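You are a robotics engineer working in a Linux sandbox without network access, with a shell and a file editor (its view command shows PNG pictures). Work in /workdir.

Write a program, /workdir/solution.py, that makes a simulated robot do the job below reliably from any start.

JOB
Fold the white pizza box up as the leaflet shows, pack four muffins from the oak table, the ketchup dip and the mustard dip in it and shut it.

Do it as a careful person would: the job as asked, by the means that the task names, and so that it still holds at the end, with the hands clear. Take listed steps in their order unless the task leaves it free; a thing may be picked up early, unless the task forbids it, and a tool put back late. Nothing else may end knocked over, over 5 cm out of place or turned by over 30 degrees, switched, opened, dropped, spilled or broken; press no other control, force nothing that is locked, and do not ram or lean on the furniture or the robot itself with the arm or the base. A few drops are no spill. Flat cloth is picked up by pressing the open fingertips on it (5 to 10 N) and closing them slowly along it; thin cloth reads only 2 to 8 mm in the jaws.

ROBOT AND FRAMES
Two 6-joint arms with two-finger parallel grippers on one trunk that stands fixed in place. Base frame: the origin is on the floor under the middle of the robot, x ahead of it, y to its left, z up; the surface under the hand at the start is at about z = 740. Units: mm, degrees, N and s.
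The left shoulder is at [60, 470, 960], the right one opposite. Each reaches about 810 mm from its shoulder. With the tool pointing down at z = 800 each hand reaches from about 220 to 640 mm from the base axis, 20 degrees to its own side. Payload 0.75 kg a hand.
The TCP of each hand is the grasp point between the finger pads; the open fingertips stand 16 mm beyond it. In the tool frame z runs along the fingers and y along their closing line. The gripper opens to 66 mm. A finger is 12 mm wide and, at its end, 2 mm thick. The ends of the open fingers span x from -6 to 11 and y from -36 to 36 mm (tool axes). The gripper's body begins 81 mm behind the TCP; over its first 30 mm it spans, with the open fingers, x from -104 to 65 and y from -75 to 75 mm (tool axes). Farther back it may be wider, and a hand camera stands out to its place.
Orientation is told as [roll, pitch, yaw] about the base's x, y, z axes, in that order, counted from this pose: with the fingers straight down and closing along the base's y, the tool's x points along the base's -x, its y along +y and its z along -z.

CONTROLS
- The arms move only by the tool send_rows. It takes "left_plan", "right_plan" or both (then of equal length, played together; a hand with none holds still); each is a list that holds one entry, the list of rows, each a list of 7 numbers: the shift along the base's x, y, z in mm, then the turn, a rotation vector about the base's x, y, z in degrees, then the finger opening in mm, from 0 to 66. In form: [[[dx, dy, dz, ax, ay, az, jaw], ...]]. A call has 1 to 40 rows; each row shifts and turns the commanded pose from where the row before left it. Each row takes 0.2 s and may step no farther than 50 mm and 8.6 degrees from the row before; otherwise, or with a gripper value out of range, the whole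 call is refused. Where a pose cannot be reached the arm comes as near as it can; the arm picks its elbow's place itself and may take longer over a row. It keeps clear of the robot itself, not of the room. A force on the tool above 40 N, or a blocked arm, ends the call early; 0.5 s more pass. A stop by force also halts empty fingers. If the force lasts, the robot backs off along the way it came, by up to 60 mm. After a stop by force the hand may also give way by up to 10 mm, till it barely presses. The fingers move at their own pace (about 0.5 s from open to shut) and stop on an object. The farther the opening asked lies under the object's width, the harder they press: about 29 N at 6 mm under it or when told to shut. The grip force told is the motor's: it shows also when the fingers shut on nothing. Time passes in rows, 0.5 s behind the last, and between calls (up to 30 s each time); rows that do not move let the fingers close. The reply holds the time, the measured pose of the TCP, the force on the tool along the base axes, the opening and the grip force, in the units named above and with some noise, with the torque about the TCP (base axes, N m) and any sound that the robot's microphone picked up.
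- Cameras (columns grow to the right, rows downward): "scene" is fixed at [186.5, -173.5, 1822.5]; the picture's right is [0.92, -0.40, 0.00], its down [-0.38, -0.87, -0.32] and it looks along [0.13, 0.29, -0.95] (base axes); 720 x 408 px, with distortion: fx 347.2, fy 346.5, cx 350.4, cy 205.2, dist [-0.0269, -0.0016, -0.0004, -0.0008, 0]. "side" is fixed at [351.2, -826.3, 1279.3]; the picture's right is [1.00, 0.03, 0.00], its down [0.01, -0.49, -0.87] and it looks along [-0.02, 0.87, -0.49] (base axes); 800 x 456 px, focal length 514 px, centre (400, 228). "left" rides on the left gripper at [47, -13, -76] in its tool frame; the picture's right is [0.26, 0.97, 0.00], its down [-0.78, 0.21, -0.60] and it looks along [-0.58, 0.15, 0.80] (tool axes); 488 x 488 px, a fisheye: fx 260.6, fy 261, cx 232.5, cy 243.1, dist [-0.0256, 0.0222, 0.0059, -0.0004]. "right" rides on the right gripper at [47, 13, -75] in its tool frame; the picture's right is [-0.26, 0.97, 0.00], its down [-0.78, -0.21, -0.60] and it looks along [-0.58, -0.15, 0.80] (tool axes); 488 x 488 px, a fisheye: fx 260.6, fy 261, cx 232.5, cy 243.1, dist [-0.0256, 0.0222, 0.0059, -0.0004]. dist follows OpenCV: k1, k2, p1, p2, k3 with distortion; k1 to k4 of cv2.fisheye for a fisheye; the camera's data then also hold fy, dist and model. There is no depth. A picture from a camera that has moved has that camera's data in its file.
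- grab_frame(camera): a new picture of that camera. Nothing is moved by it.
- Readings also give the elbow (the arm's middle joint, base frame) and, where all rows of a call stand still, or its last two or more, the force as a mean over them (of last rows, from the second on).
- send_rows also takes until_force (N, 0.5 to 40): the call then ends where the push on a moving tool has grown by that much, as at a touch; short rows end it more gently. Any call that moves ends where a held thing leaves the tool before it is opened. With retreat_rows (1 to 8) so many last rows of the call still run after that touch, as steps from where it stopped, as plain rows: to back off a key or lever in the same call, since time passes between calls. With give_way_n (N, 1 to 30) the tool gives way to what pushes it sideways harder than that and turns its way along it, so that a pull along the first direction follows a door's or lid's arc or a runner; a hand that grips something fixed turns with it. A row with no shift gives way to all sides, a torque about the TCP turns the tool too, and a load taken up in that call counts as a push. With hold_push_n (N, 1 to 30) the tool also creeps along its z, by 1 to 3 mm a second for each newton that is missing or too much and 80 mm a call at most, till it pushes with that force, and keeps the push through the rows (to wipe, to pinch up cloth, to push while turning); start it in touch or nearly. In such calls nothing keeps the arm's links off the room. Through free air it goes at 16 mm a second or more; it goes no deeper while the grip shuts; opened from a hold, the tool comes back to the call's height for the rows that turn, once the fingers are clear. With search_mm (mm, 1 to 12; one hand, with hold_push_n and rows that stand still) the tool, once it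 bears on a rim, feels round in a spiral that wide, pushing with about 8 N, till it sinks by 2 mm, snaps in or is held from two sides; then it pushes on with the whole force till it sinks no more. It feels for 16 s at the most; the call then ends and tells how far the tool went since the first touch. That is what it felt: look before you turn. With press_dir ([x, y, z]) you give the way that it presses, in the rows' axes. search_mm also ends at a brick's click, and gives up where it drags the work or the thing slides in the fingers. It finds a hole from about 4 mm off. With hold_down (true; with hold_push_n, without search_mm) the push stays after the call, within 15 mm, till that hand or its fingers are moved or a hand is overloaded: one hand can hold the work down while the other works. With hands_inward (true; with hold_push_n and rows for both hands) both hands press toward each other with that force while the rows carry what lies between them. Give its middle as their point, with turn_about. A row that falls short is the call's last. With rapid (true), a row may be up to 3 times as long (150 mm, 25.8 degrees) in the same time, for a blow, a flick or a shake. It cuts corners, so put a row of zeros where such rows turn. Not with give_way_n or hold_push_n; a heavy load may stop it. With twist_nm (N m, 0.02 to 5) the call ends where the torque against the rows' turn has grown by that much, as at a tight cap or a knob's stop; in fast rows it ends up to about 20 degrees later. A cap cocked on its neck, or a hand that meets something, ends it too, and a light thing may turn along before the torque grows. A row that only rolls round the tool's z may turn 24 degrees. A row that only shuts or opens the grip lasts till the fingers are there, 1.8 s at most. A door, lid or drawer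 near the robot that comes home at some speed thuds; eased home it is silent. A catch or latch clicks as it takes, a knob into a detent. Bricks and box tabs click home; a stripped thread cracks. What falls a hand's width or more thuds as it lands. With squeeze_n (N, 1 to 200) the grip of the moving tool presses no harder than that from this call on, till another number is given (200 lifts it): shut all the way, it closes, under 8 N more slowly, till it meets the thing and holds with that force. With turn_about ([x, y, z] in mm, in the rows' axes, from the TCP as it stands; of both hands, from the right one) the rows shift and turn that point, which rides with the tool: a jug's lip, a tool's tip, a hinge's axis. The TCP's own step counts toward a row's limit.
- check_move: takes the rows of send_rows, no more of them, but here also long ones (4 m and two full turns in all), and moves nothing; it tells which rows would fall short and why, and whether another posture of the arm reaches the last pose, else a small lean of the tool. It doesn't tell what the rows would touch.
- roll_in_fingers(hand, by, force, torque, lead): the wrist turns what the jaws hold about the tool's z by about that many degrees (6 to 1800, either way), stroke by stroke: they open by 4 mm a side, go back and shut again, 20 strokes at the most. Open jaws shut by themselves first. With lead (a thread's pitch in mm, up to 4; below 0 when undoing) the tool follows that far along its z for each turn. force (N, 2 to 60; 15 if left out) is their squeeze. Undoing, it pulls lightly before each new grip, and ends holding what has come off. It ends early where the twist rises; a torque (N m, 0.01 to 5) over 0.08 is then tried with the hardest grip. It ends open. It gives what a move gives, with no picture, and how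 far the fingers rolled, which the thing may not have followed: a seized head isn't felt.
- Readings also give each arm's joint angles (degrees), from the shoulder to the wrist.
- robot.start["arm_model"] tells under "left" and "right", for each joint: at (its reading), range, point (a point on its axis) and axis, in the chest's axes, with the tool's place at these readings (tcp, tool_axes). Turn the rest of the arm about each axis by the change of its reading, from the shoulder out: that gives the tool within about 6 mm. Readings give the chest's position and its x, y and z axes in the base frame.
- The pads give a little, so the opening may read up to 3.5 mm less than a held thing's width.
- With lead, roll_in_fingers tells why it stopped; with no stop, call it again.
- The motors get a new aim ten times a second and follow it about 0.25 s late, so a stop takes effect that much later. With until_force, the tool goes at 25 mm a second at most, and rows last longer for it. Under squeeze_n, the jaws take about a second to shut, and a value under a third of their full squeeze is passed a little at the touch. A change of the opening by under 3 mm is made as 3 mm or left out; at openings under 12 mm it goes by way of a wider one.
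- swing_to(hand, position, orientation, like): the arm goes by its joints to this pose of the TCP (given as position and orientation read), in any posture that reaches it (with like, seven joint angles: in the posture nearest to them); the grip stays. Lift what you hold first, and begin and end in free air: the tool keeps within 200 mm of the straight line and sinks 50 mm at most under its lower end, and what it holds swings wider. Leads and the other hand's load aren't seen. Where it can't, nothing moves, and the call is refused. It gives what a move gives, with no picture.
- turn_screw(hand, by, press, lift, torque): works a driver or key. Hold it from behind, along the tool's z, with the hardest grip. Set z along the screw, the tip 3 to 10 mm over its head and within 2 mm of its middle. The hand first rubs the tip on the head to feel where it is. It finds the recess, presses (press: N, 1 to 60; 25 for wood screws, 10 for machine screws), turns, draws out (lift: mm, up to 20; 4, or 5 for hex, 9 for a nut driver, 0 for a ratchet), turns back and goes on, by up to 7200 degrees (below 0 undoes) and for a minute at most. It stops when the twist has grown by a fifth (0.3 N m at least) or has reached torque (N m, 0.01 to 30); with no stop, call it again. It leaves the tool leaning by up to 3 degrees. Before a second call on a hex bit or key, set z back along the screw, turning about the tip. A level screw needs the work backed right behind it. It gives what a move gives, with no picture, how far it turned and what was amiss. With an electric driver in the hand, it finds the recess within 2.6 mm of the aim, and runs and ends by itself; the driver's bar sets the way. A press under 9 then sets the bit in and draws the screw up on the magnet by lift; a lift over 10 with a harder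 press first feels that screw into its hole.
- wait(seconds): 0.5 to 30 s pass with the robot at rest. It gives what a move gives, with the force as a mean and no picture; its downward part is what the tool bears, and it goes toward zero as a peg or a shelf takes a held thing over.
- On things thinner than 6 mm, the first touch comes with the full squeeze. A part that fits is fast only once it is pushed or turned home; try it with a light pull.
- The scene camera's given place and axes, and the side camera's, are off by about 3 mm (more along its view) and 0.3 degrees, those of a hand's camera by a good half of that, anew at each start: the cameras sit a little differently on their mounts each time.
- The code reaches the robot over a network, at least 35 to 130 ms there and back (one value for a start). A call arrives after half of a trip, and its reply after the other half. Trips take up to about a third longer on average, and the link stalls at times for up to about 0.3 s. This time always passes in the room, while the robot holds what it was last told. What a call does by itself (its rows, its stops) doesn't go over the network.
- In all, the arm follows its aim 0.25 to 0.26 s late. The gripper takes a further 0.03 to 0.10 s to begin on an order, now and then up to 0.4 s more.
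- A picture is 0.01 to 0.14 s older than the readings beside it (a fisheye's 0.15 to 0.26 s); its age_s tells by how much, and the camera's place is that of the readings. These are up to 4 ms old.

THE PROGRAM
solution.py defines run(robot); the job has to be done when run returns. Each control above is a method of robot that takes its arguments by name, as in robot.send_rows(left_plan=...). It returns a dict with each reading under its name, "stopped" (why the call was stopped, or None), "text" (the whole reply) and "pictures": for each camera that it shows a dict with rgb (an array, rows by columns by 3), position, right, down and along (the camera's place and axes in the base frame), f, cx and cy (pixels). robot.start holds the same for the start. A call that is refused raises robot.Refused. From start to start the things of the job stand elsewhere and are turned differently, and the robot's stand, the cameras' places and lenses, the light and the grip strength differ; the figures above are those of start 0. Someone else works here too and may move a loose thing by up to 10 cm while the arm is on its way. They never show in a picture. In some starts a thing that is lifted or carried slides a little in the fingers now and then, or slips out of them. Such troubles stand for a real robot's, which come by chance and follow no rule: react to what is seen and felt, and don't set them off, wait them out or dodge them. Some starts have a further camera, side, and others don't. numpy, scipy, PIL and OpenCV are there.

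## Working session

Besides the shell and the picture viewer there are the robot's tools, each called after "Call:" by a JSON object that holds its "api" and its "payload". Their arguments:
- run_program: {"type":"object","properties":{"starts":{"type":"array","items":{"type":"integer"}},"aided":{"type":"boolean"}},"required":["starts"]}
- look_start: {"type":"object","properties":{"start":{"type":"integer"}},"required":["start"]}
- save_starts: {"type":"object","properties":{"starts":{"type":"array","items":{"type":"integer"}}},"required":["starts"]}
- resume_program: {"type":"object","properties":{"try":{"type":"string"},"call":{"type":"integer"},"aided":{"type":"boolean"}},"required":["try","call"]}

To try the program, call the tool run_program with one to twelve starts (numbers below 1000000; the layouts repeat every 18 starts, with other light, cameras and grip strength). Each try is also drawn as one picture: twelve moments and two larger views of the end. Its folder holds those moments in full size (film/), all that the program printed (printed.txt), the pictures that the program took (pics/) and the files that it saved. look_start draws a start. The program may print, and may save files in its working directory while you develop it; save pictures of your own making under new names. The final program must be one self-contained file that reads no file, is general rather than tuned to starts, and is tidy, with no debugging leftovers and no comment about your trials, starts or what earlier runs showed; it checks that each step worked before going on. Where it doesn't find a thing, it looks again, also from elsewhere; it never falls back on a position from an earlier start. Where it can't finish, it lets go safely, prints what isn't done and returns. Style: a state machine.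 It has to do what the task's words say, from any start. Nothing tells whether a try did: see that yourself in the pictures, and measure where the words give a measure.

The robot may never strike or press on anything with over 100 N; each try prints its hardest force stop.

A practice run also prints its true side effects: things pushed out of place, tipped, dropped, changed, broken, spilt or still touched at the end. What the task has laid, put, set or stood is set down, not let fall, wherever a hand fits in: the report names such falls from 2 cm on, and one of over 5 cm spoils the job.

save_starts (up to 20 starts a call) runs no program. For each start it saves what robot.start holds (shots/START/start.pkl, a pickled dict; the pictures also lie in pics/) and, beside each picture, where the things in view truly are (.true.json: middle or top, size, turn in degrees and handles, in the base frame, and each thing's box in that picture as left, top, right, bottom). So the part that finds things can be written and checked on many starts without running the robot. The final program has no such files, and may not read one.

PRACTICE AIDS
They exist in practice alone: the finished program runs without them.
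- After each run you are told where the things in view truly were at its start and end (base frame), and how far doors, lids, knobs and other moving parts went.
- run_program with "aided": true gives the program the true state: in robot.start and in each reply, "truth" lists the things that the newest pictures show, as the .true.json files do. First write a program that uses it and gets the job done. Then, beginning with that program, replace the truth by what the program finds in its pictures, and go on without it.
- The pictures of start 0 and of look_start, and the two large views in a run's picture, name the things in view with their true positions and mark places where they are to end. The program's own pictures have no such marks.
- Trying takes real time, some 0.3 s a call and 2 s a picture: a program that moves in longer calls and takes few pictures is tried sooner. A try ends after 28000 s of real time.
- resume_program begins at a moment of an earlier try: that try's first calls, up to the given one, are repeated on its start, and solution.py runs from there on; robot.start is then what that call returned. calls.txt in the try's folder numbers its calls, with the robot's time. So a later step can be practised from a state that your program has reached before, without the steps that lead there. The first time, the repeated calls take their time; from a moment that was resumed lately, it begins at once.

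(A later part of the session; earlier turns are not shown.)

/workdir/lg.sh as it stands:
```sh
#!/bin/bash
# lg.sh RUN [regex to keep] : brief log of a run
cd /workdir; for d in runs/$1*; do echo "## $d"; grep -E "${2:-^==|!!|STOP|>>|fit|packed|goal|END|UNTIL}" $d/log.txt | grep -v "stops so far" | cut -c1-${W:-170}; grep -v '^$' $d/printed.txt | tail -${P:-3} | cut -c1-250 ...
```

Call:
{"api": "run_program", "payload": {"starts": [0,1,2,3,5,6], "aided": true}}

```text
start 0: the program ran to its end; ended at 1099 s after 509 calls; force stops 0; side effects: none; picture: runs/072_start0/film.png
truly, at the start (base frame, mm): white pizza box middle [354.0, 143.0, 741.0], turned 165.0 degrees; muffin middle [364.0, 443.0, 756.0], turned 12.0 degrees; white pizza box inside top [353.0, 141.0, 743.0], turned 165.0 degrees; muffin middle [558.0, 417.0, 756.0], turned 88.0 degrees; muffin middle [282.0, 470.0, 756.0], turned -60.0 degrees; muffin middle [441.0, 409.0, 756.0], turned 64.0 degrees; ketchup dip middle [370.0, -350.0, 755.0], turned 75.0 degrees; mustard dip middle [498.0, -168.0, 755.0], turned -37.0 degrees; white pizza box back wall middle [321.0, 22.0, 741.0], turned to -0.0 degrees (shut 90.0, open 0.0); white pizza box left back ear middle [437.0, -7.0, 741.0], turned to 0.0 degrees (shut 90.0, open 0.0); white pizza box lid middle [289.0, -94.0, 741.0], turned to 0.0 degrees (shut 90.0, open 0.0); white pizza box left lid wing middle [394.0, -127.0, 741.0], turned to 0.0 degrees (shut 90.0, open 0.0); white pizza box left side middle [470.0, 111.0, 741.0], turned to 0.0 degrees (shut 90.0, open 0.0); white pizza box right back ear middle [206.0, 56.0, 741.0], turned to 0.0 degrees (shut 90.0, open 0.0); white pizza box right lid wing middle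 [183.0, -69.0, 741.0], turned to 0.0 degrees (shut 90.0, open 0.0); white pizza box right side middle [238.0, 174.0, 741.0], turned to 0.0 degrees (shut 90.0, open 0.0)
truly, at the end (base frame, mm): white pizza box middle [380.0, 19.0, 741.0], turned -177.0 degrees; muffin middle [433.0, 56.0, 759.0], turned 98.0 degrees; white pizza box inside top [380.0, 18.0, 743.0], turned -177.0 degrees; muffin middle [377.0, 54.0, 759.0], turned 77.0 degrees; muffin middle [330.0, -19.0, 759.0], turned 21.0 degrees; muffin middle [324.0, 49.0, 759.0], turned -56.0 degrees; ketchup dip middle [383.0, -16.0, 758.0], turned 57.0 degrees; mustard dip middle [435.0, -14.0, 758.0], turned -68.0 degrees; spindle middle [475.0, -780.0, 824.0], turned -90.0 degrees; spindle holder middle [475.0, -780.0, 754.0], turned -90.0 degrees; ring burr middle [445.0, -870.0, 753.0], turned -90.0 degrees; sleeve middle [585.0, -795.0, 778.0], turned -90.0 degrees
truly, parts that move: white pizza box back wall turns from 90 (shut) to 0 (open) degrees: -0 at the start, -1.5 to 90.4 on the way, 87.8 at the end; white pizza box left back ear turns from 90 (shut) to 0 (open) degrees: 0 at the start, -17.5 to 149.2 on the way, 89.5 at the end; white pizza box lid turns from 90 (shut) to 0 (open) degrees: 0 at the start, -3.8 to 93.5 on the way, 93.5 at the end; white pizza box left lid wing turns from 90 (shut) to 0 (open) degrees: 0 at the start, 0 to 147.2 on the way, 88.2 at the end; white pizza box left side turns from 90 (shut) to 0 (open) degrees: 0 at the start, 0 to 148.8 on the way, 89.6 at the end; white pizza box right back ear turns from 90 (shut) to 0 (open) degrees: 0 at the start, -27.1 to 148.7 on the way, 89.5 at the end; white pizza box right lid wing turns from 90 (shut) to 0 (open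) degrees: 0 at the start, 0 to 147 on the way, 88.2 at the end; white pizza box right side turns from 90 (shut) to 0 (open) degrees: 0 at the start, 0 to 146.1 on the way, 89.5 at the end
The box is folded, packed and shut.

start 1: the program ran to its end; ended at 1036 s after 471 calls; force stops 0; side effects: none; picture: runs/072_start1/film.png
truly, at the start (base frame, mm): white pizza box middle [326.0, -14.0, 741.0], turned 169.0 degrees; muffin middle [348.0, 310.0, 756.0], turned 7.0 degrees; white pizza box inside top [326.0, -15.0, 743.0], turned 169.0 degrees; muffin middle [493.0, 322.0, 756.0], turned 79.0 degrees; muffin middle [260.0, 289.0, 756.0], turned -43.0 degrees; muffin middle [420.0, 300.0, 756.0], turned 77.0 degrees; ketchup dip middle [595.0, -409.0, 755.0], turned -39.0 degrees; mustard dip middle [434.0, -567.0, 755.0], turned 48.0 degrees; white pizza box back wall middle [302.0, -137.0, 741.0], turned to -0.0 degrees (shut 90.0, open 0.0); white pizza box left back ear middle [420.0, -158.0, 741.0], turned to 0.0 degrees (shut 90.0, open 0.0); white pizza box left side middle [444.0, -37.0, 741.0], turned to 0.0 degrees (shut 90.0, open 0.0); white pizza box inner wall middle [363.0, 171.0, 741.0], turned to -0.0 degrees (shut 90.0, open 0.0); white pizza box wall top middle [357.0, 140.0, 741.0], turned to -0.0 degrees (shut 90.0, open 0.0); white pizza box right back ear middle [185.0, -111.0, 741.0], turned to 0.0 degrees (shut 90.0, open 0.0); white pizza box lid middle [278.0, -254.0, 741.0], turned to 0.0 degrees (shut 90.0, open 0.0); white pizza box front wall middle [351.0, 109.0, 741.0], turned to -0.0 degrees (shut 90.0, open 0.0)
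truly, at the end (base frame, mm): white pizza box middle [388.0, 20.0, 741.0], turned -177.0 degrees; muffin middle [440.0, 58.0, 759.0], turned 103.0 degrees; white pizza box inside top [388.0, 19.0, 743.0], turned -177.0 degrees; muffin middle [387.0, 55.0, 759.0], turned 106.0 degrees; muffin middle [336.0, -16.0, 759.0], turned 52.0 degrees; muffin middle [332.0, 52.0, 759.0], turned 3.0 degrees; ketchup dip middle [446.0, -13.0, 758.0], turned -43.0 degrees; mustard dip middle [391.0, -15.0, 758.0], turned 65.0 degrees
truly, parts that move: white pizza box back wall turns from 90 (shut) to 0 (open) degrees: -0 at the start, -2.4 to 90.4 on the way, 87.9 at the end; white pizza box left back ear turns from 90 (shut) to 0 (open) degrees: 0 at the start, -15.4 to 149 on the way, 89.5 at the end; white pizza box left side turns from 90 (shut) to 0 (open) degrees: 0 at the start, 0 to 148.1 on the way, 89.5 at the end; white pizza box inner wall turns from 90 (shut) to 0 (open) degrees: -0 at the start, -0 to 110.1 on the way, 89.8 at the end; white pizza box wall top turns from 90 (shut) to 0 (open) degrees: -0 at the start, -0 to 97.2 on the way, 89.5 at the end; white pizza box right back ear turns from 90 (shut) to 0 (open) degrees: 0 at the start, -22.9 to 149 on the way, 89.5 at the end; white pizza box lid turns from 90 (shut) to 0 (open) degrees: 0 at the start, -2.8 to 93.7 on the way, 93.7 at the end; white pizza box front wall turns from 90 (shut) to 0 (open) degrees: -0 at the start, -0.1 to 90.5 on the way, 89.5 at the end
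The box is folded, packed and shut.

start 2: the program ran to its end; ended at 982 s after 444 calls; force stops 0; side effects: none; picture: runs/072_start2/film.png
truly, at the start (base frame, mm): white pizza box middle [343.0, 114.0, 741.0], turned -145.0 degrees; muffin middle [529.0, 298.0, 756.0], turned 81.0 degrees; white pizza box inside top [344.0, 113.0, 743.0], turned -145.0 degrees; muffin middle [357.0, 425.0, 756.0], turned 19.0 degrees; muffin middle [276.0, 454.0, 756.0], turned -16.0 degrees; muffin middle [530.0, 465.0, 756.0], turned 105.0 degrees; ketchup dip middle [343.0, -387.0, 755.0], turned -171.0 degrees; mustard dip middle [521.0, -446.0, 755.0], turned -43.0 degrees; white pizza box right back ear middle [314.0, -55.0, 741.0], turned to 0.0 degrees (shut 90.0, open 0.0); white pizza box back wall middle [414.0, 11.0, 741.0], turned to -0.0 degrees (shut 90.0, open 0.0); white pizza box right lid wing middle [395.0, -153.0, 741.0], turned to 0.0 degrees (shut 90.0, open 0.0); white pizza box left front ear middle [371.0, 283.0, 741.0], turned to -0.0 degrees (shut 90.0, open 0.0); white pizza box right side middle [244.0, 46.0, 741.0], turned to 0.0 degrees (shut 90.0, open 0.0); white pizza box lid middle [483.0, -87.0, 741.0], turned to 0.0 degrees (shut 90.0, open 0.0); white pizza box wall top middle [253.0, 243.0, 741.0], turned to -0.0 degrees (shut 90.0, open 0.0); white pizza box front wall middle [271.0, 217.0, 741.0], turned to -0.0 degrees (shut 90.0, open 0.0)
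truly, at the end (base frame, mm): white pizza box middle [379.0, 19.0, 741.0], turned -177.0 degrees; muffin middle [429.0, 58.0, 759.0], turned 105.0 degrees; white pizza box inside top [379.0, 18.0, 743.0], turned -177.0 degrees; muffin middle [378.0, 56.0, 759.0], turned 109.0 degrees; muffin middle [328.0, -13.0, 759.0], turned 33.0 degrees; muffin middle [322.0, 51.0, 759.0], turned -10.0 degrees; ketchup dip middle [381.0, -15.0, 758.0], turned 175.0 degrees; mustard dip middle [436.0, -12.0, 758.0], turned -42.0 degrees; spindle middle [475.0, -780.0, 824.0], turned -90.0 degrees; spindle holder middle [475.0, -780.0, 754.0], turned -90.0 degrees; ring burr middle [445.0, -870.0, 753.0], turned -90.0 degrees; sleeve middle [585.0, -795.0, 778.0], turned -90.0 degrees
truly, parts that move: white pizza box right back ear turns from 90 (shut) to 0 (open) degrees: 0 at the start, -24.3 to 148.9 on the way, 89.6 at the end; white pizza box back wall turns from 90 (shut) to 0 (open) degrees: -0 at the start, -2 to 90.4 on the way, 88 at the end; white pizza box right lid wing turns from 90 (shut) to 0 (open) degrees: 0 at the start, 0 to 147.3 on the way, 88.2 at the end; white pizza box left front ear turns from 90 (shut) to 0 (open) degrees: -0 at the start, -37.7 to 148.9 on the way, 89.6 at the end; white pizza box right side turns from 90 (shut) to 0 (open) degrees: 0 at the start, 0 to 145.1 on the way, 89.5 at the end; white pizza box lid turns from 90 (shut) to 0 (open) degrees: 0 at the start, -4.6 to 93.2 on the way, 93.2 at the end; white pizza box wall top turns from 90 (shut) to 0 (open) degrees: -0 at the start, -0 to 96.9 on the way, 88.9 at the end; white pizza box front wall turns from 90 (shut) to 0 (open) degrees: -0 at the start, -0.1 to 90.5 on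 the way, 89.5 at the end
The box is folded, packed and shut.

start 3: the program ran to its end; ended at 1061 s after 491 calls; force stops 0; side effects: none; picture: runs/072_start3/film.png
truly, at the start (base frame, mm): white pizza box middle [397.0, -93.0, 741.0], turned 168.0 degrees; muffin middle [253.0, 158.0, 756.0], turned -21.0 degrees; white pizza box inside top [397.0, -94.0, 743.0], turned 168.0 degrees; muffin middle [251.0, 236.0, 756.0], turned -14.0 degrees; muffin middle [428.0, 232.0, 756.0], turned 82.0 degrees; muffin middle [563.0, 242.0, 756.0], turned 133.0 degrees; ketchup dip middle [576.0, -496.0, 755.0], turned 85.0 degrees; mustard dip middle [487.0, -502.0, 755.0], turned -18.0 degrees; white pizza box right front ear middle [305.0, 52.0, 741.0], turned to -0.0 degrees (shut 90.0, open 0.0); white pizza box inner wall middle [436.0, 92.0, 741.0], turned to -0.0 degrees (shut 90.0, open 0.0); white pizza box back wall middle [372.0, -215.0, 741.0], turned to -0.0 degrees (shut 90.0, open 0.0); white pizza box wall top middle [429.0, 61.0, 741.0], turned to -0.0 degrees (shut 90.0, open 0.0); white pizza box front wall middle [423.0, 30.0, 741.0], turned to -0.0 degrees (shut 90.0, open 0.0); white pizza box right back ear middle [255.0, -189.0, 741.0], turned to 0.0 degrees (shut 90.0, open 0.0); white pizza box left back ear middle [490.0, -237.0, 741.0], turned to 0.0 degrees (shut 90.0, open 0.0); white pizza box lid middle [348.0, -333.0, 741.0], turned to 0.0 degrees (shut 90.0, open 0.0)
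truly, at the end (base frame, mm): white pizza box middle [385.0, 24.0, 741.0], turned -177.0 degrees; muffin middle [333.0, -12.0, 759.0], turned -55.0 degrees; white pizza box inside top [385.0, 22.0, 743.0], turned -177.0 degrees; muffin middle [385.0, 59.0, 759.0], turned 119.0 degrees; muffin middle [438.0, 61.0, 759.0], turned 161.0 degrees; muffin middle [328.0, 54.0, 759.0], turned 130.0 degrees; ketchup dip middle [441.0, -8.0, 758.0], turned 91.0 degrees; mustard dip middle [386.0, -9.0, 758.0], turned -10.0 degrees
truly, parts that move: white pizza box right front ear turns from 90 (shut) to 0 (open) degrees: -0 at the start, -20.7 to 149.2 on the way, 89.6 at the end; white pizza box inner wall turns from 90 (shut) to 0 (open) degrees: -0 at the start, -0 to 109.6 on the way, 90.3 at the end; white pizza box back wall turns from 90 (shut) to 0 (open) degrees: -0 at the start, -1.6 to 90.4 on the way, 88.1 at the end; white pizza box wall top turns from 90 (shut) to 0 (open) degrees: -0 at the start, -0 to 96.7 on the way, 89 at the end; white pizza box front wall turns from 90 (shut) to 0 (open) degrees: -0 at the start, -0.1 to 90.5 on the way, 89.5 at the end; white pizza box right back ear turns from 90 (shut) to 0 (open) degrees: 0 at the start, -20.7 to 148.8 on the way, 89.9 at the end; white pizza box left back ear turns from 90 (shut) to 0 (open) degrees: 0 at the start, -20 to 149.5 on the way, 89.5 at the end; white pizza box lid turns from 90 (shut) to 0 (open) degrees: 0 at the start, -4.8 to 93.1 on the way, 93.1 at the end
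The box is folded, packed and shut.

start 5: the program ran to its end; ended at 1173 s after 577 calls; force stops 5, the hardest at 40 N; side effects: sale box lid is still touched; picture: runs/072_start5/film.png
truly, at the start (base frame, mm): white pizza box middle [401.0, -60.0, 741.0], turned -178.0 degrees; muffin middle [404.0, 212.0, 756.0], turned 18.0 degrees; white pizza box inside top [401.0, -62.0, 743.0], turned -178.0 degrees; muffin middle [663.0, 143.0, 756.0], turned 95.0 degrees; muffin middle [322.0, 257.0, 756.0], turned -54.0 degrees; muffin middle [407.0, 297.0, 756.0], turned 29.0 degrees; ketchup dip middle [584.0, -420.0, 755.0], turned -91.0 degrees; mustard dip middle [389.0, -519.0, 755.0], turned -53.0 degrees; white pizza box right back ear middle [286.0, -188.0, 741.0], turned to 0.0 degrees (shut 90.0, open 0.0); white pizza box right side middle [281.0, -65.0, 741.0], turned to 0.0 degrees (shut 90.0, open 0.0); white pizza box back wall middle [406.0, -185.0, 741.0], turned to -0.0 degrees (shut 90.0, open 0.0); white pizza box inner wall middle [394.0, 128.0, 741.0], turned to -0.0 degrees (shut 90.0, open 0.0); white pizza box wall top middle [395.0, 97.0, 741.0], turned to -0.0 degrees (shut 90.0, open 0.0); white pizza box right front ear middle [276.0, 57.0, 741.0], turned to -0.0 degrees (shut 90.0, open 0.0); white pizza box front wall middle [396.0, 65.0, 741.0], turned to -0.0 degrees (shut 90.0, open 0.0); white pizza box right lid wing middle [302.0, -314.0, 741.0], turned to 0.0 degrees (shut 90.0, open 0.0)
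truly, at the end (base frame, mm): white pizza box middle [403.0, 24.0, 741.0], turned -176.0 degrees; muffin middle [401.0, 58.0, 759.0], turned 59.0 degrees; white pizza box inside top [403.0, 22.0, 743.0], turned -176.0 degrees; muffin middle [347.0, 55.0, 759.0], turned -8.0 degrees; muffin middle [453.0, 61.0, 759.0], turned 128.0 degrees; muffin middle [353.0, -14.0, 759.0], turned 60.0 degrees; ketchup dip middle [458.0, -7.0, 758.0], turned -92.0 degrees; mustard dip middle [405.0, -11.0, 758.0], turned -41.0 degrees; white pizza box lid middle [411.0, -104.0, 879.0], turned to 38.7 degrees (shut 90.0, open 0.0); white pizza box lid flap middle [410.0, -78.0, 976.0], turned to 73.0 degrees (shut 90.0, open 0.0); white pizza box left lid wing middle [498.0, -76.0, 882.0], turned to 87.2 degrees (shut 90.0, open 0.0); white pizza box right lid wing middle [322.0, -88.0, 882.0], turned to 87.5 degrees (shut 90.0, open 0.0); white pizza box back wall middle [410.0, -90.0, 764.0], turned to 53.0 degrees (shut 90.0, open 0.0); white pizza box wall top middle [396.0, 117.0, 799.0], turned to 90.3 degrees (shut 90.0, open 0.0); white pizza box left back ear middle [471.0, -65.0, 770.0], turned to 89.3 degrees (shut 90.0, open 0.0); white pizza box right back ear middle [347.0, -74.0, 770.0], turned to 88.8 degrees (shut 90.0, open 0.0)
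truly, parts that move: white pizza box right back ear turns from 90 (shut) to 0 (open) degrees: 0 at the start, -22.1 to 148.4 on the way, 88.8 at the end; white pizza box right side turns from 90 (shut) to 0 (open) degrees: 0 at the start, 0 to 144.3 on the way, 89.2 at the end; white pizza box back wall turns from 90 (shut) to 0 (open) degrees: -0 at the start, -1.3 to 90.9 on the way, 53 at the end; white pizza box inner wall turns from 90 (shut) to 0 (open) degrees: -0 at the start, -0 to 109.7 on the way, 89 at the end; white pizza box wall top turns from 90 (shut) to 0 (open) degrees: -0 at the start, -0 to 96.7 on the way, 90.3 at the end; white pizza box right front ear turns from 90 (shut) to 0 (open) degrees: -0 at the start, -9.3 to 149.1 on the way, 89.8 at the end; white pizza box front wall turns from 90 (shut) to 0 (open) degrees: -0 at the start, -0.1 to 90.5 on the way, 89.5 at the end; white pizza box right lid wing turns from 90 (shut) to 0 (open) degrees: 0 at the start, 0 to 146.5 on the way, 87.5 at the end
Could not shut the lid: stopped in row 11 (right hand): the force on the tool passed its limit at 40 N (the readings are from after the stop); the commanded pose is now the measured one. Not done: shut the lid.

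start 6: the program ran to its end; ended at 970 s after 450 calls; force stops 0; side effects: none; picture: runs/072_start6/film.png
truly, at the start (base frame, mm): white pizza box middle [452.0, -42.0, 741.0], turned -157.0 degrees; muffin middle [406.0, 318.0, 756.0], turned -16.0 degrees; white pizza box inside top [452.0, -43.0, 743.0], turned -157.0 degrees; muffin middle [320.0, 248.0, 756.0], turned -38.0 degrees; muffin middle [605.0, 174.0, 756.0], turned 95.0 degrees; muffin middle [491.0, 292.0, 756.0], turned 85.0 degrees; ketchup dip middle [466.0, -539.0, 755.0], turned 125.0 degrees; mustard dip middle [361.0, -521.0, 755.0], turned -153.0 degrees; white pizza box right back ear middle [389.0, -201.0, 741.0], turned to 0.0 degrees (shut 90.0, open 0.0); white pizza box right lid wing middle [448.0, -314.0, 741.0], turned to 0.0 degrees (shut 90.0, open 0.0); white pizza box right side middle [341.0, -88.0, 741.0], turned to 0.0 degrees (shut 90.0, open 0.0); white pizza box back wall middle [500.0, -157.0, 741.0], turned to -0.0 degrees (shut 90.0, open 0.0); white pizza box lid middle [547.0, -267.0, 741.0], turned to 0.0 degrees (shut 90.0, open 0.0); white pizza box right front ear middle [293.0, 25.0, 741.0], turned to -0.0 degrees (shut 90.0, open 0.0); white pizza box inner wall middle [378.0, 132.0, 741.0], turned to -0.0 degrees (shut 90.0, open 0.0); white pizza box wall top middle [391.0, 103.0, 741.0], turned to -0.0 degrees (shut 90.0, open 0.0)
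truly, at the end (base frame, mm): white pizza box middle [387.0, 32.0, 741.0], turned -176.0 degrees; muffin middle [330.0, 64.0, 759.0], turned 7.0 degrees; white pizza box inside top [387.0, 30.0, 743.0], turned -176.0 degrees; muffin middle [439.0, 72.0, 759.0], turned 128.0 degrees; muffin middle [383.0, 68.0, 759.0], turned 110.0 degrees; muffin middle [335.0, -4.0, 759.0], turned 13.0 degrees; ketchup dip middle [443.0, 1.0, 758.0], turned 138.0 degrees; mustard dip middle [387.0, -5.0, 758.0], turned -139.0 degrees
truly, parts that move: white pizza box right back ear turns from 90 (shut) to 0 (open) degrees: 0 at the start, -15.3 to 148.9 on the way, 89.5 at the end; white pizza box right lid wing turns from 90 (shut) to 0 (open) degrees: 0 at the start, 0 to 147.4 on the way, 88.2 at the end; white pizza box right side turns from 90 (shut) to 0 (open) degrees: 0 at the start, 0 to 142.1 on the way, 89.5 at the end; white pizza box back wall turns from 90 (shut) to 0 (open) degrees: -0 at the start, -1.7 to 90.4 on the way, 87.9 at the end; white pizza box lid turns from 90 (shut) to 0 (open) degrees: 0 at the start, -3.2 to 93.2 on the way, 93.2 at the end; white pizza box right front ear turns from 90 (shut) to 0 (open) degrees: -0 at the start, -15.4 to 149.1 on the way, 89.6 at the end; white pizza box inner wall turns from 90 (shut) to 0 (open) degrees: -0 at the start, -0 to 109.6 on the way, 92 at the end; white pizza box wall top turns from 90 (shut) to 0 (open) degrees: -0 at the start, -0 to 96.9 on the way, 87.3 at the end
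The box is folded, packed and shut.
```

```bash
cd /workdir
for s in 0 1 2 3 6; do P=0 ./lg.sh 072_start$s '!!|STOP' | cut -c1-150; done;  P=0 ./lg.sh 072_start5 '!!' | cut -c1-100; awk '/== SHUT/{f=1} f' runs/072_start5/log.txt | cut -c1-200 | head -44
```

```text
## runs/072_start0
!! FAILED 142 the side does not stay upright 
## runs/072_start1
 STOP 180 stopped in row 15 (left hand): the held thing left the tool; the commanded pose is now the measured one
 STOP 181 stopped in row 4 (left hand): the held thing left the tool; the commanded pose is now the measured one
!! FAILED 183 the front wall is not doubled 
!! FAILED 384 the muffin is gone from its place 
## runs/072_start2
## runs/072_start3
!! FAILED 398 the muffin is gone from its place 
## runs/072_start6
## runs/072_start5
!! FAILED 73 stopped in row 4 (right hand): the force on the tool passed its limit at 40 N (the read
!! FAILED 457 the box is not as it should be 
!! FAILED 483 stopped in row 11 (right hand): the force on the tool passed its limit at 40 N (the re
!! FAILED 509 stopped in row 11 (right hand): the force on the tool passed its limit at 40 N (the re
!! FAILED 545 stopped in row 11 (right hand): the force on the tool passed its limit at 40 N (the re
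!! FAILED 571 stopped in row 11 (right hand): the force on the tool passed its limit at 40 N (the re
== SHUT call 434 t 937 
 435 L1526 r [0 -420 230] off [-0.5 -0.5 2.1] w60.0 f0 F[-8 4 -2] 
 437 L1527 l [-0 150 110] off [-0.3 0.4 -3.1] w50.9 f0 F[-0 -1 2] 
 439 L1528 
 fit 442 [380.2 20.9 3.1] d [5.2 -2.1 -0.9] back 18.1/17.8 169/204 269/331 375/397
 443 L1529 l [0 90 69] off [-0.3 1.4 -0.8] w50.9 f0 F[-6 6 4] 
 444 L1529 l [-0 90 63] off [0.2 -0.3 0.8] w50.9 f0 F[5 -3 21] 
 445 L1530 r [-0 -380 100] off [0.8 -0.9 1.7] w0.0 f16 F[-3 0 3] 
 446 L1531 r [0 -109 138] off [0.5 -2.2 -0.7] w0.0 f15 F[-7 -5 4] lid=5
 447 L1533 r [0 -100 87] off [1 -0.3 0.7] w65.5 f0 F[-6 -8 4] back=90 lid=19
 448 L1534 r [-0 -77 52] off [-0.6 0 0.2] w66.0 f0 F[-7 -6 8] 
 449 L1535 l [-0 170 80] off [0.4 -0.5 -0.9] w50.9 f0 F[6 -4 -6] lid=64 box [375 24 4 0]
 450 L1537 
 fit 452 [380.2 21.4 3.1] d [5.2 -2.6 -0.9] lid 63.4/63.8 118/150 136/267
 453 L1537 l [0 98 125] off [-0.8 0.5 -1.6] w50.9 f0 F[-6 4 2] 
 454 L1537 l [0 73 105] off [1 1.7 -2.1] w50.9 f0 F[-6 9 3] flap=113
 455 L1537 
 fit 457 [380.5 21.2 3.2] d [5.5 -2.8 -0.8] lid 64.5/64.2 151/166 81/265
!! FAILED 457 the box is not as it should be 
== RECOVER call 457 t 971 
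 458 L1189 l [-0 73 105] off [2.3 0.9 -1.7] w66.0 f0 F[-4 6 3] flap=115
 459 L1189 l [-0 151 150] off [0.5 -0.5 0.4] w66.0 f0 F[7 -3 -5] flap=74
 460 L1189 l [-0 151 150] off [-0.2 0.2 0.7] w66.0 f0 F[4 -4 -4] 
 461 L1189 r [0 -78 52] off [0.2 1 -1.3] w66.0 f0 F[-3 -1 -1] 
 462 L1189 r [0 -147 109] off [1 -0.2 -1.1] w65.8 f0 F[7 5 -5] back=55 lid=39
 463 L1189 r [0 -147 150] off [1.1 -1.8 -0.8] w65.8 f0 F[-2 -0 -6] 
 fit 466 [380.3 22.9 1.1] d [5.3 -1.1 -2.9] 284/326
== SURVEY call 466 t 984 lid=36
 goal [403 10 0] []
== SHUT call 469 t 989 
 470 L1526 r [0 -420 230] off [-1.3 -1 0.5] w58.8 f0 F[0 -2 4] back=46
 472 L1527 l [-0 150 110] off [0.4 0.2 -1.5] w50.9 f0 F[-7 3 3] 
 474 L1528 
 fit 477 [381.2 22.3 3.5] d [6.2 -1.7 -0.5] back 60.6/46.3 156/174 13/192 246/323
 478 L1529 l [-0 90 69] off [-1.4 1.4 -1.1] w50.9 f0 F[-5 4 4] 
 479 L1529 l [-0 90 63] off [-0.9 -0.9 0.7] w50.9 f0 F[5 -3 21] 
 480 L1530 r [-0 -380 100] off [0.6 -0.5 -0.4] w0.0 f15 F[-8 2 3] 
 481 L1531 r [-0 -109 138] off [0.5 -0.7 -0.6] w0.0 f16 F[-6 -4 4] lid=40
 482 L1533 r [0 -100 87] off [-0.6 1.7 1.1] w66.0 f0 F[-7 -4 3] back=72 lid=51
 STOP 483 stopped in row 11 (right hand): the force on the tool passed its limit at 40 N (the readings are from after the stop); the commanded pose is now the m
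 483 L1534 r [-0 -77 52] off [5.7 6.7 32.4] w64.8 f0 F[-0 -2 5] back=91 lid=46 earFb=104 rim=90 inner=89 box [379 30 5 0]
!! FAILED 483 stopped in row 11 (right hand): the force on the tool passed its limit at 40 N (the readings are from after the stop); the commanded pose is now the measured one 
== RECOVER call 483 t 1016 
 484 L1189 l [0 90 63] off [12.3 -10.8 26.8] w65.5 f0 F[-2 1 -4] lid=44 earFb=92
```

```bash
cd /workdir && awk '/== ROLL/{f=1} /== TABS/{f=0} f' runs/072_start1/log.txt | grep -v "L1189" | cut -c1-190; echo; awk '/== ROLL/{f=1} /== BACK /{f=0} f' runs/072_start2/log.txt | cut -c1-150; grep -B9 "FAILED 142" runs/072_start0/log.txt | cut -c1-170; grep -B3 -A2 "STOP 73" runs/072_start5/log.txt | cut -c1-170
```

```text
== ROLL call 171 t 465 
 172 L1313 l [0 224 87] off [1.3 0.3 1 ] w54.2 f0 F[-2 -0 3] 
 174 L1314 
 fit 176 [400.4 6.7 1 ] d [-8.6 0.7 0 ] front 43.8/42.0 82/87 368/380
 177 L1320 l [0 224 60] off [0.6 0.6 0.2] w54.2 f0 F[-6 4 3] 
 178 L1321 l [-0 123 86] off [-0.5 -0 0.4] w53.8 f0 F[-7 7 1] inner=3 front=88 rim=3
 179 L1322 l [-0 79 61] off [-1 1.8 -2.5] w54.2 f0 F[-6 7 6] inner=13 front=90 rim=60 earNf=92
 STOP 180 stopped in row 15 (left hand): the held thing left the tool; the commanded pose is now the measured one
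 180 L1325 l [0 80 4] off [-0.8 -0 29.4] w39.1 f2 F[1 1 1] inner=34 front=88 rim=92
 STOP 181 stopped in row 4 (left hand): the held thing left the tool; the commanded pose is now the measured one
 181 L1325 l [0 80 4] off [1.4 -1.7 31.6] w38.6 f0 F[-0 -0 2] inner=27 front=90 rim=96
 182 L1325 l [0 80 4] off [4.7 -2.7 29 ] w38.4 f1 F[-7 9 8] inner=30 earNf=91 box [411 4 0 0]
 183 L1328 l [-0 93 4] off [6.3 -5.2 28.2] w16.8 f26 F[9 -10 -3] inner=64
!! FAILED 183 the front wall is not doubled 
== RECOVER call 183 t 485 
 fit 192 [404.8 8.7 -0.5] d [-7.2 0.7 0.5] 288/404
== SURVEY call 192 t 499 
 goal [400 10 0] [('muff', 409, 299), ('muff', 337, 310), ('muff', 249, 289), ('muff', 481, 322), ('ketc', 589, -406), ('must', 429, -565)]
== ROLL call 195 t 501 
 196 L1313 l [-0 224 87] off [-2.2 0.4 -1.2] w54.8 f0 F[-7 4 2] 
 198 L1313 r [0 -65 100] off [-1.2 -0.5 -0.3] w0.0 f21 F[-7 -6 3] 
 200 L1313 
 fit 203 [404.5 9.4 -0.4] d [-7.5 1.4 0.6] 65/72 65/121 217/351
 204 L1313 r [-0 -65 8] off [-0.1 -1.2 -0.6] w0.0 f22 F[-7 -7 4] 
 205 L1313 r [-0 -65 2] off [0.4 -0.3 -0.7] w0.0 f22 F[8 7 24] 
 206 L1314 
 fit 208 [404 9.3 -0.3] d [-8 1.3 0.7] front 53.9/50.8 rim 31.7/55.7 inner 57.4/31.4 41/111 292/353
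 209 L1317 l [0 70 61] off [0.8 0.7 0.8] w65.1 f1 F[-7 9 3] front=88 rim=52 earFf=98
 210 L1325 l [0 80 4] off [-0.4 -1.5 0.3] w39.5 f0 F[-8 8 3] inner=56 rim=92 earFf=90
 211 L1328 l [-0 93 4] off [0.3 -0.6 -0.3] w8.2 f26 F[12 -12 0] inner=110 front=90 rim=70
 212 L1330 l [0 93 4] off [0.3 1.3 -0.1] w24.1 f0 F[8 -10 -5] 

== ROLL call 197 t 493 
 198 L1313 l [0 224 87] off [0.3 0.6 -0.3] w55.3 f0 F[-3 1 2] 
 200 L1314 
 fit 202 [403.1 5.5 1.4] d [-0.9 3.5 0.4] front 42.4/41.3 90/91 391/403
 203 L1320 l [0 224 60] off [-1.1 1.4 -0.4] w55.3 f0 F[-6 3 2] 
 204 L1321 l [0 123 86] off [0.4 0.2 -1.1] w55.0 f0 F[-8 7 0] inner=3 rim=4 front=88
 205 L1322 l [-0 79 61] off [0 2.8 -3.5] w55.2 f0 F[-6 8 5] inner=13 rim=61 front=90 earNf=91
 206 L1325 l [0 80 4] off [2.5 0.7 3.5] w36.9 f2 F[-4 7 6] inner=53 rim=97 front=89
 207 L1328 l [-0 93 4] off [2.2 0.9 2.5] w8.2 f22 F[9 -9 -5] inner=110 rim=70 earNf=90 box [404 1 1 0]
 208 L1330 l [-0 93 4] off [2.1 0.6 2.7] w24.3 f0 F[7 -7 -5] 
== TABS call 208 t 513 
 209 L1336 l [-0 93 14] off [1.7 1.2 1.6] w24.3 f0 F[6 -6 -5] 
 211 L1338 l [-0 93 14] off [1.2 0.7 1.9] w8.4 f18 F[1 0 0] 
 212 L1341 l [-0 93 14] off [1.1 0.6 1.7] w8.4 f19 F[6 -6 15] 
 213 L1341 l [-0 93 12] off [1 0.6 3.2] w8.5 f19 F[-0 2 19] inner=106 rim=75
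 214 L1341 l [0 93 10] off [0.9 0.6 5 ] w8.5 f19 F[1 -1 21] 
 215 L1341 l [0 93 8] off [0.9 0.6 6.8] w8.5 f19 F[2 0 24] inner=103 rim=77
 >> 216 heard: click, click
 216 L1341 l [-0 93 6] off [1.2 0.6 8.4] w8.5 f19 F[-3 3 26] inner=100 rim=80
 217 L1341 l [-0 93 6] off [1.3 0.5 8.7] w8.5 f18 F[-6 8 -4] 
 218 L1342 l [-0 93 6] off [1.9 -1.1 9.6] w24.5 f0 F[-1 2 -1] 
 219 L1344 l [-0 91 95] off [0.6 -1.1 1.4] w60.5 f0 F[5 -5 -3] 
 221 L1345 l [-0 91 64] off [-0.5 -0.3 0.2] w60.5 f0 F[2 -2 3] 
 222 L1345 l [-0 91 58] off [-0.3 -0.4 -0.2] w60.3 f0 F[-0 -1 22] inner=89 rim=91
 223 L1346 l [-0 91 100] off [0.4 0.5 1.1] w60.5 f0 F[-1 0 -5] 
 224 L1348 r [1 -62 100] off [-0.6 -2.1 1.3] w0.0 f19 F[-3 -1 -5] 
 132 L1228 l [35 10 4] off [-1 3.5 -0.6] w49.4 f0 F[10 -1 26] r [-109 0 35] off [-0.6 -3.3 -6.8] w62.6 f8 F[-19 -1 -2] sideN=28
 133 L1230 l [35 10 4] off [-1.2 3.4 -0.4] w49.4 f0 F[-5 5 22] r [-126 0 26] off [1.4 -0.8 0.2] w59.8 f0 F[6 8 -5] sideN=9
 134 L1232 r [-125 -70 4] off [-0.8 -0.6 0.8] w59.8 f0 F[4 7 -6] 
 135 L1233 r [-40 -70 31] off [1.1 0.8 1.6] w30.7 f1 F[-8 -3 11] earNb=-8 sideN=139 earNf=-8 box [402 10 1 0]
 136 L1234 earNb=-15 sideN=142 earNf=-15
 137 L1235 r [-97 -70 97] off [1.8 2.1 -0.1] w49.8 f0 F[0 -1 -5] earNb=-2 sideN=85
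 138 L1237 l [35 10 100] off [0.1 2.3 0.8] w49.8 f0 F[-1 0 -6] 
 139 L1239 
 fit 142 [404.9 7.8 1.4] d [2.9 -1.2 0.4] sideN 83.3/84.6 earNf -2.1/-15.3 earNb -2.2/-2.0 165/165 179/181 361/428
!! FAILED 142 the side does not stay upright 
 fit 70 [405.7 -62.8 2 ] d [4.7 -2.8 0 ] 174/174 191/193 392/403
 71 L1176 l [0 35 9] off [-1.5 0.8 -0.4] w49.7 f0 F[3 -4 4] r [0 -200 8] off [-1.2 -0.8 0.9] w49.7 f0 F[2 -0 4] 
 72 L1177 l [0 35 3] off [-1.3 0.9 -0.8] w49.4 f0 F[5 -8 20] r [0 -200 2] off [-1.6 -1.1 -1.5] w49.9 f0 F[3 0 20] 
 STOP 73 stopped in row 4 (right hand): the force on the tool passed its limit at 40 N (the readings are from after the stop); the commanded pose is now the me
 73 L1182 l [1 114 3] off [-0.5 -75.2 5.6] w49.7 f0 F[-7 13 2] r [-8 -121 2] off [5.2 -74.6 -1.2] w49.2 f0 F[-1 3 4] box [401 -55 2 0]
!! FAILED 73 stopped in row 4 (right hand): the force on the tool passed its limit at 40 N (the readings are from after the stop); the commanded pose is now the measured 
```

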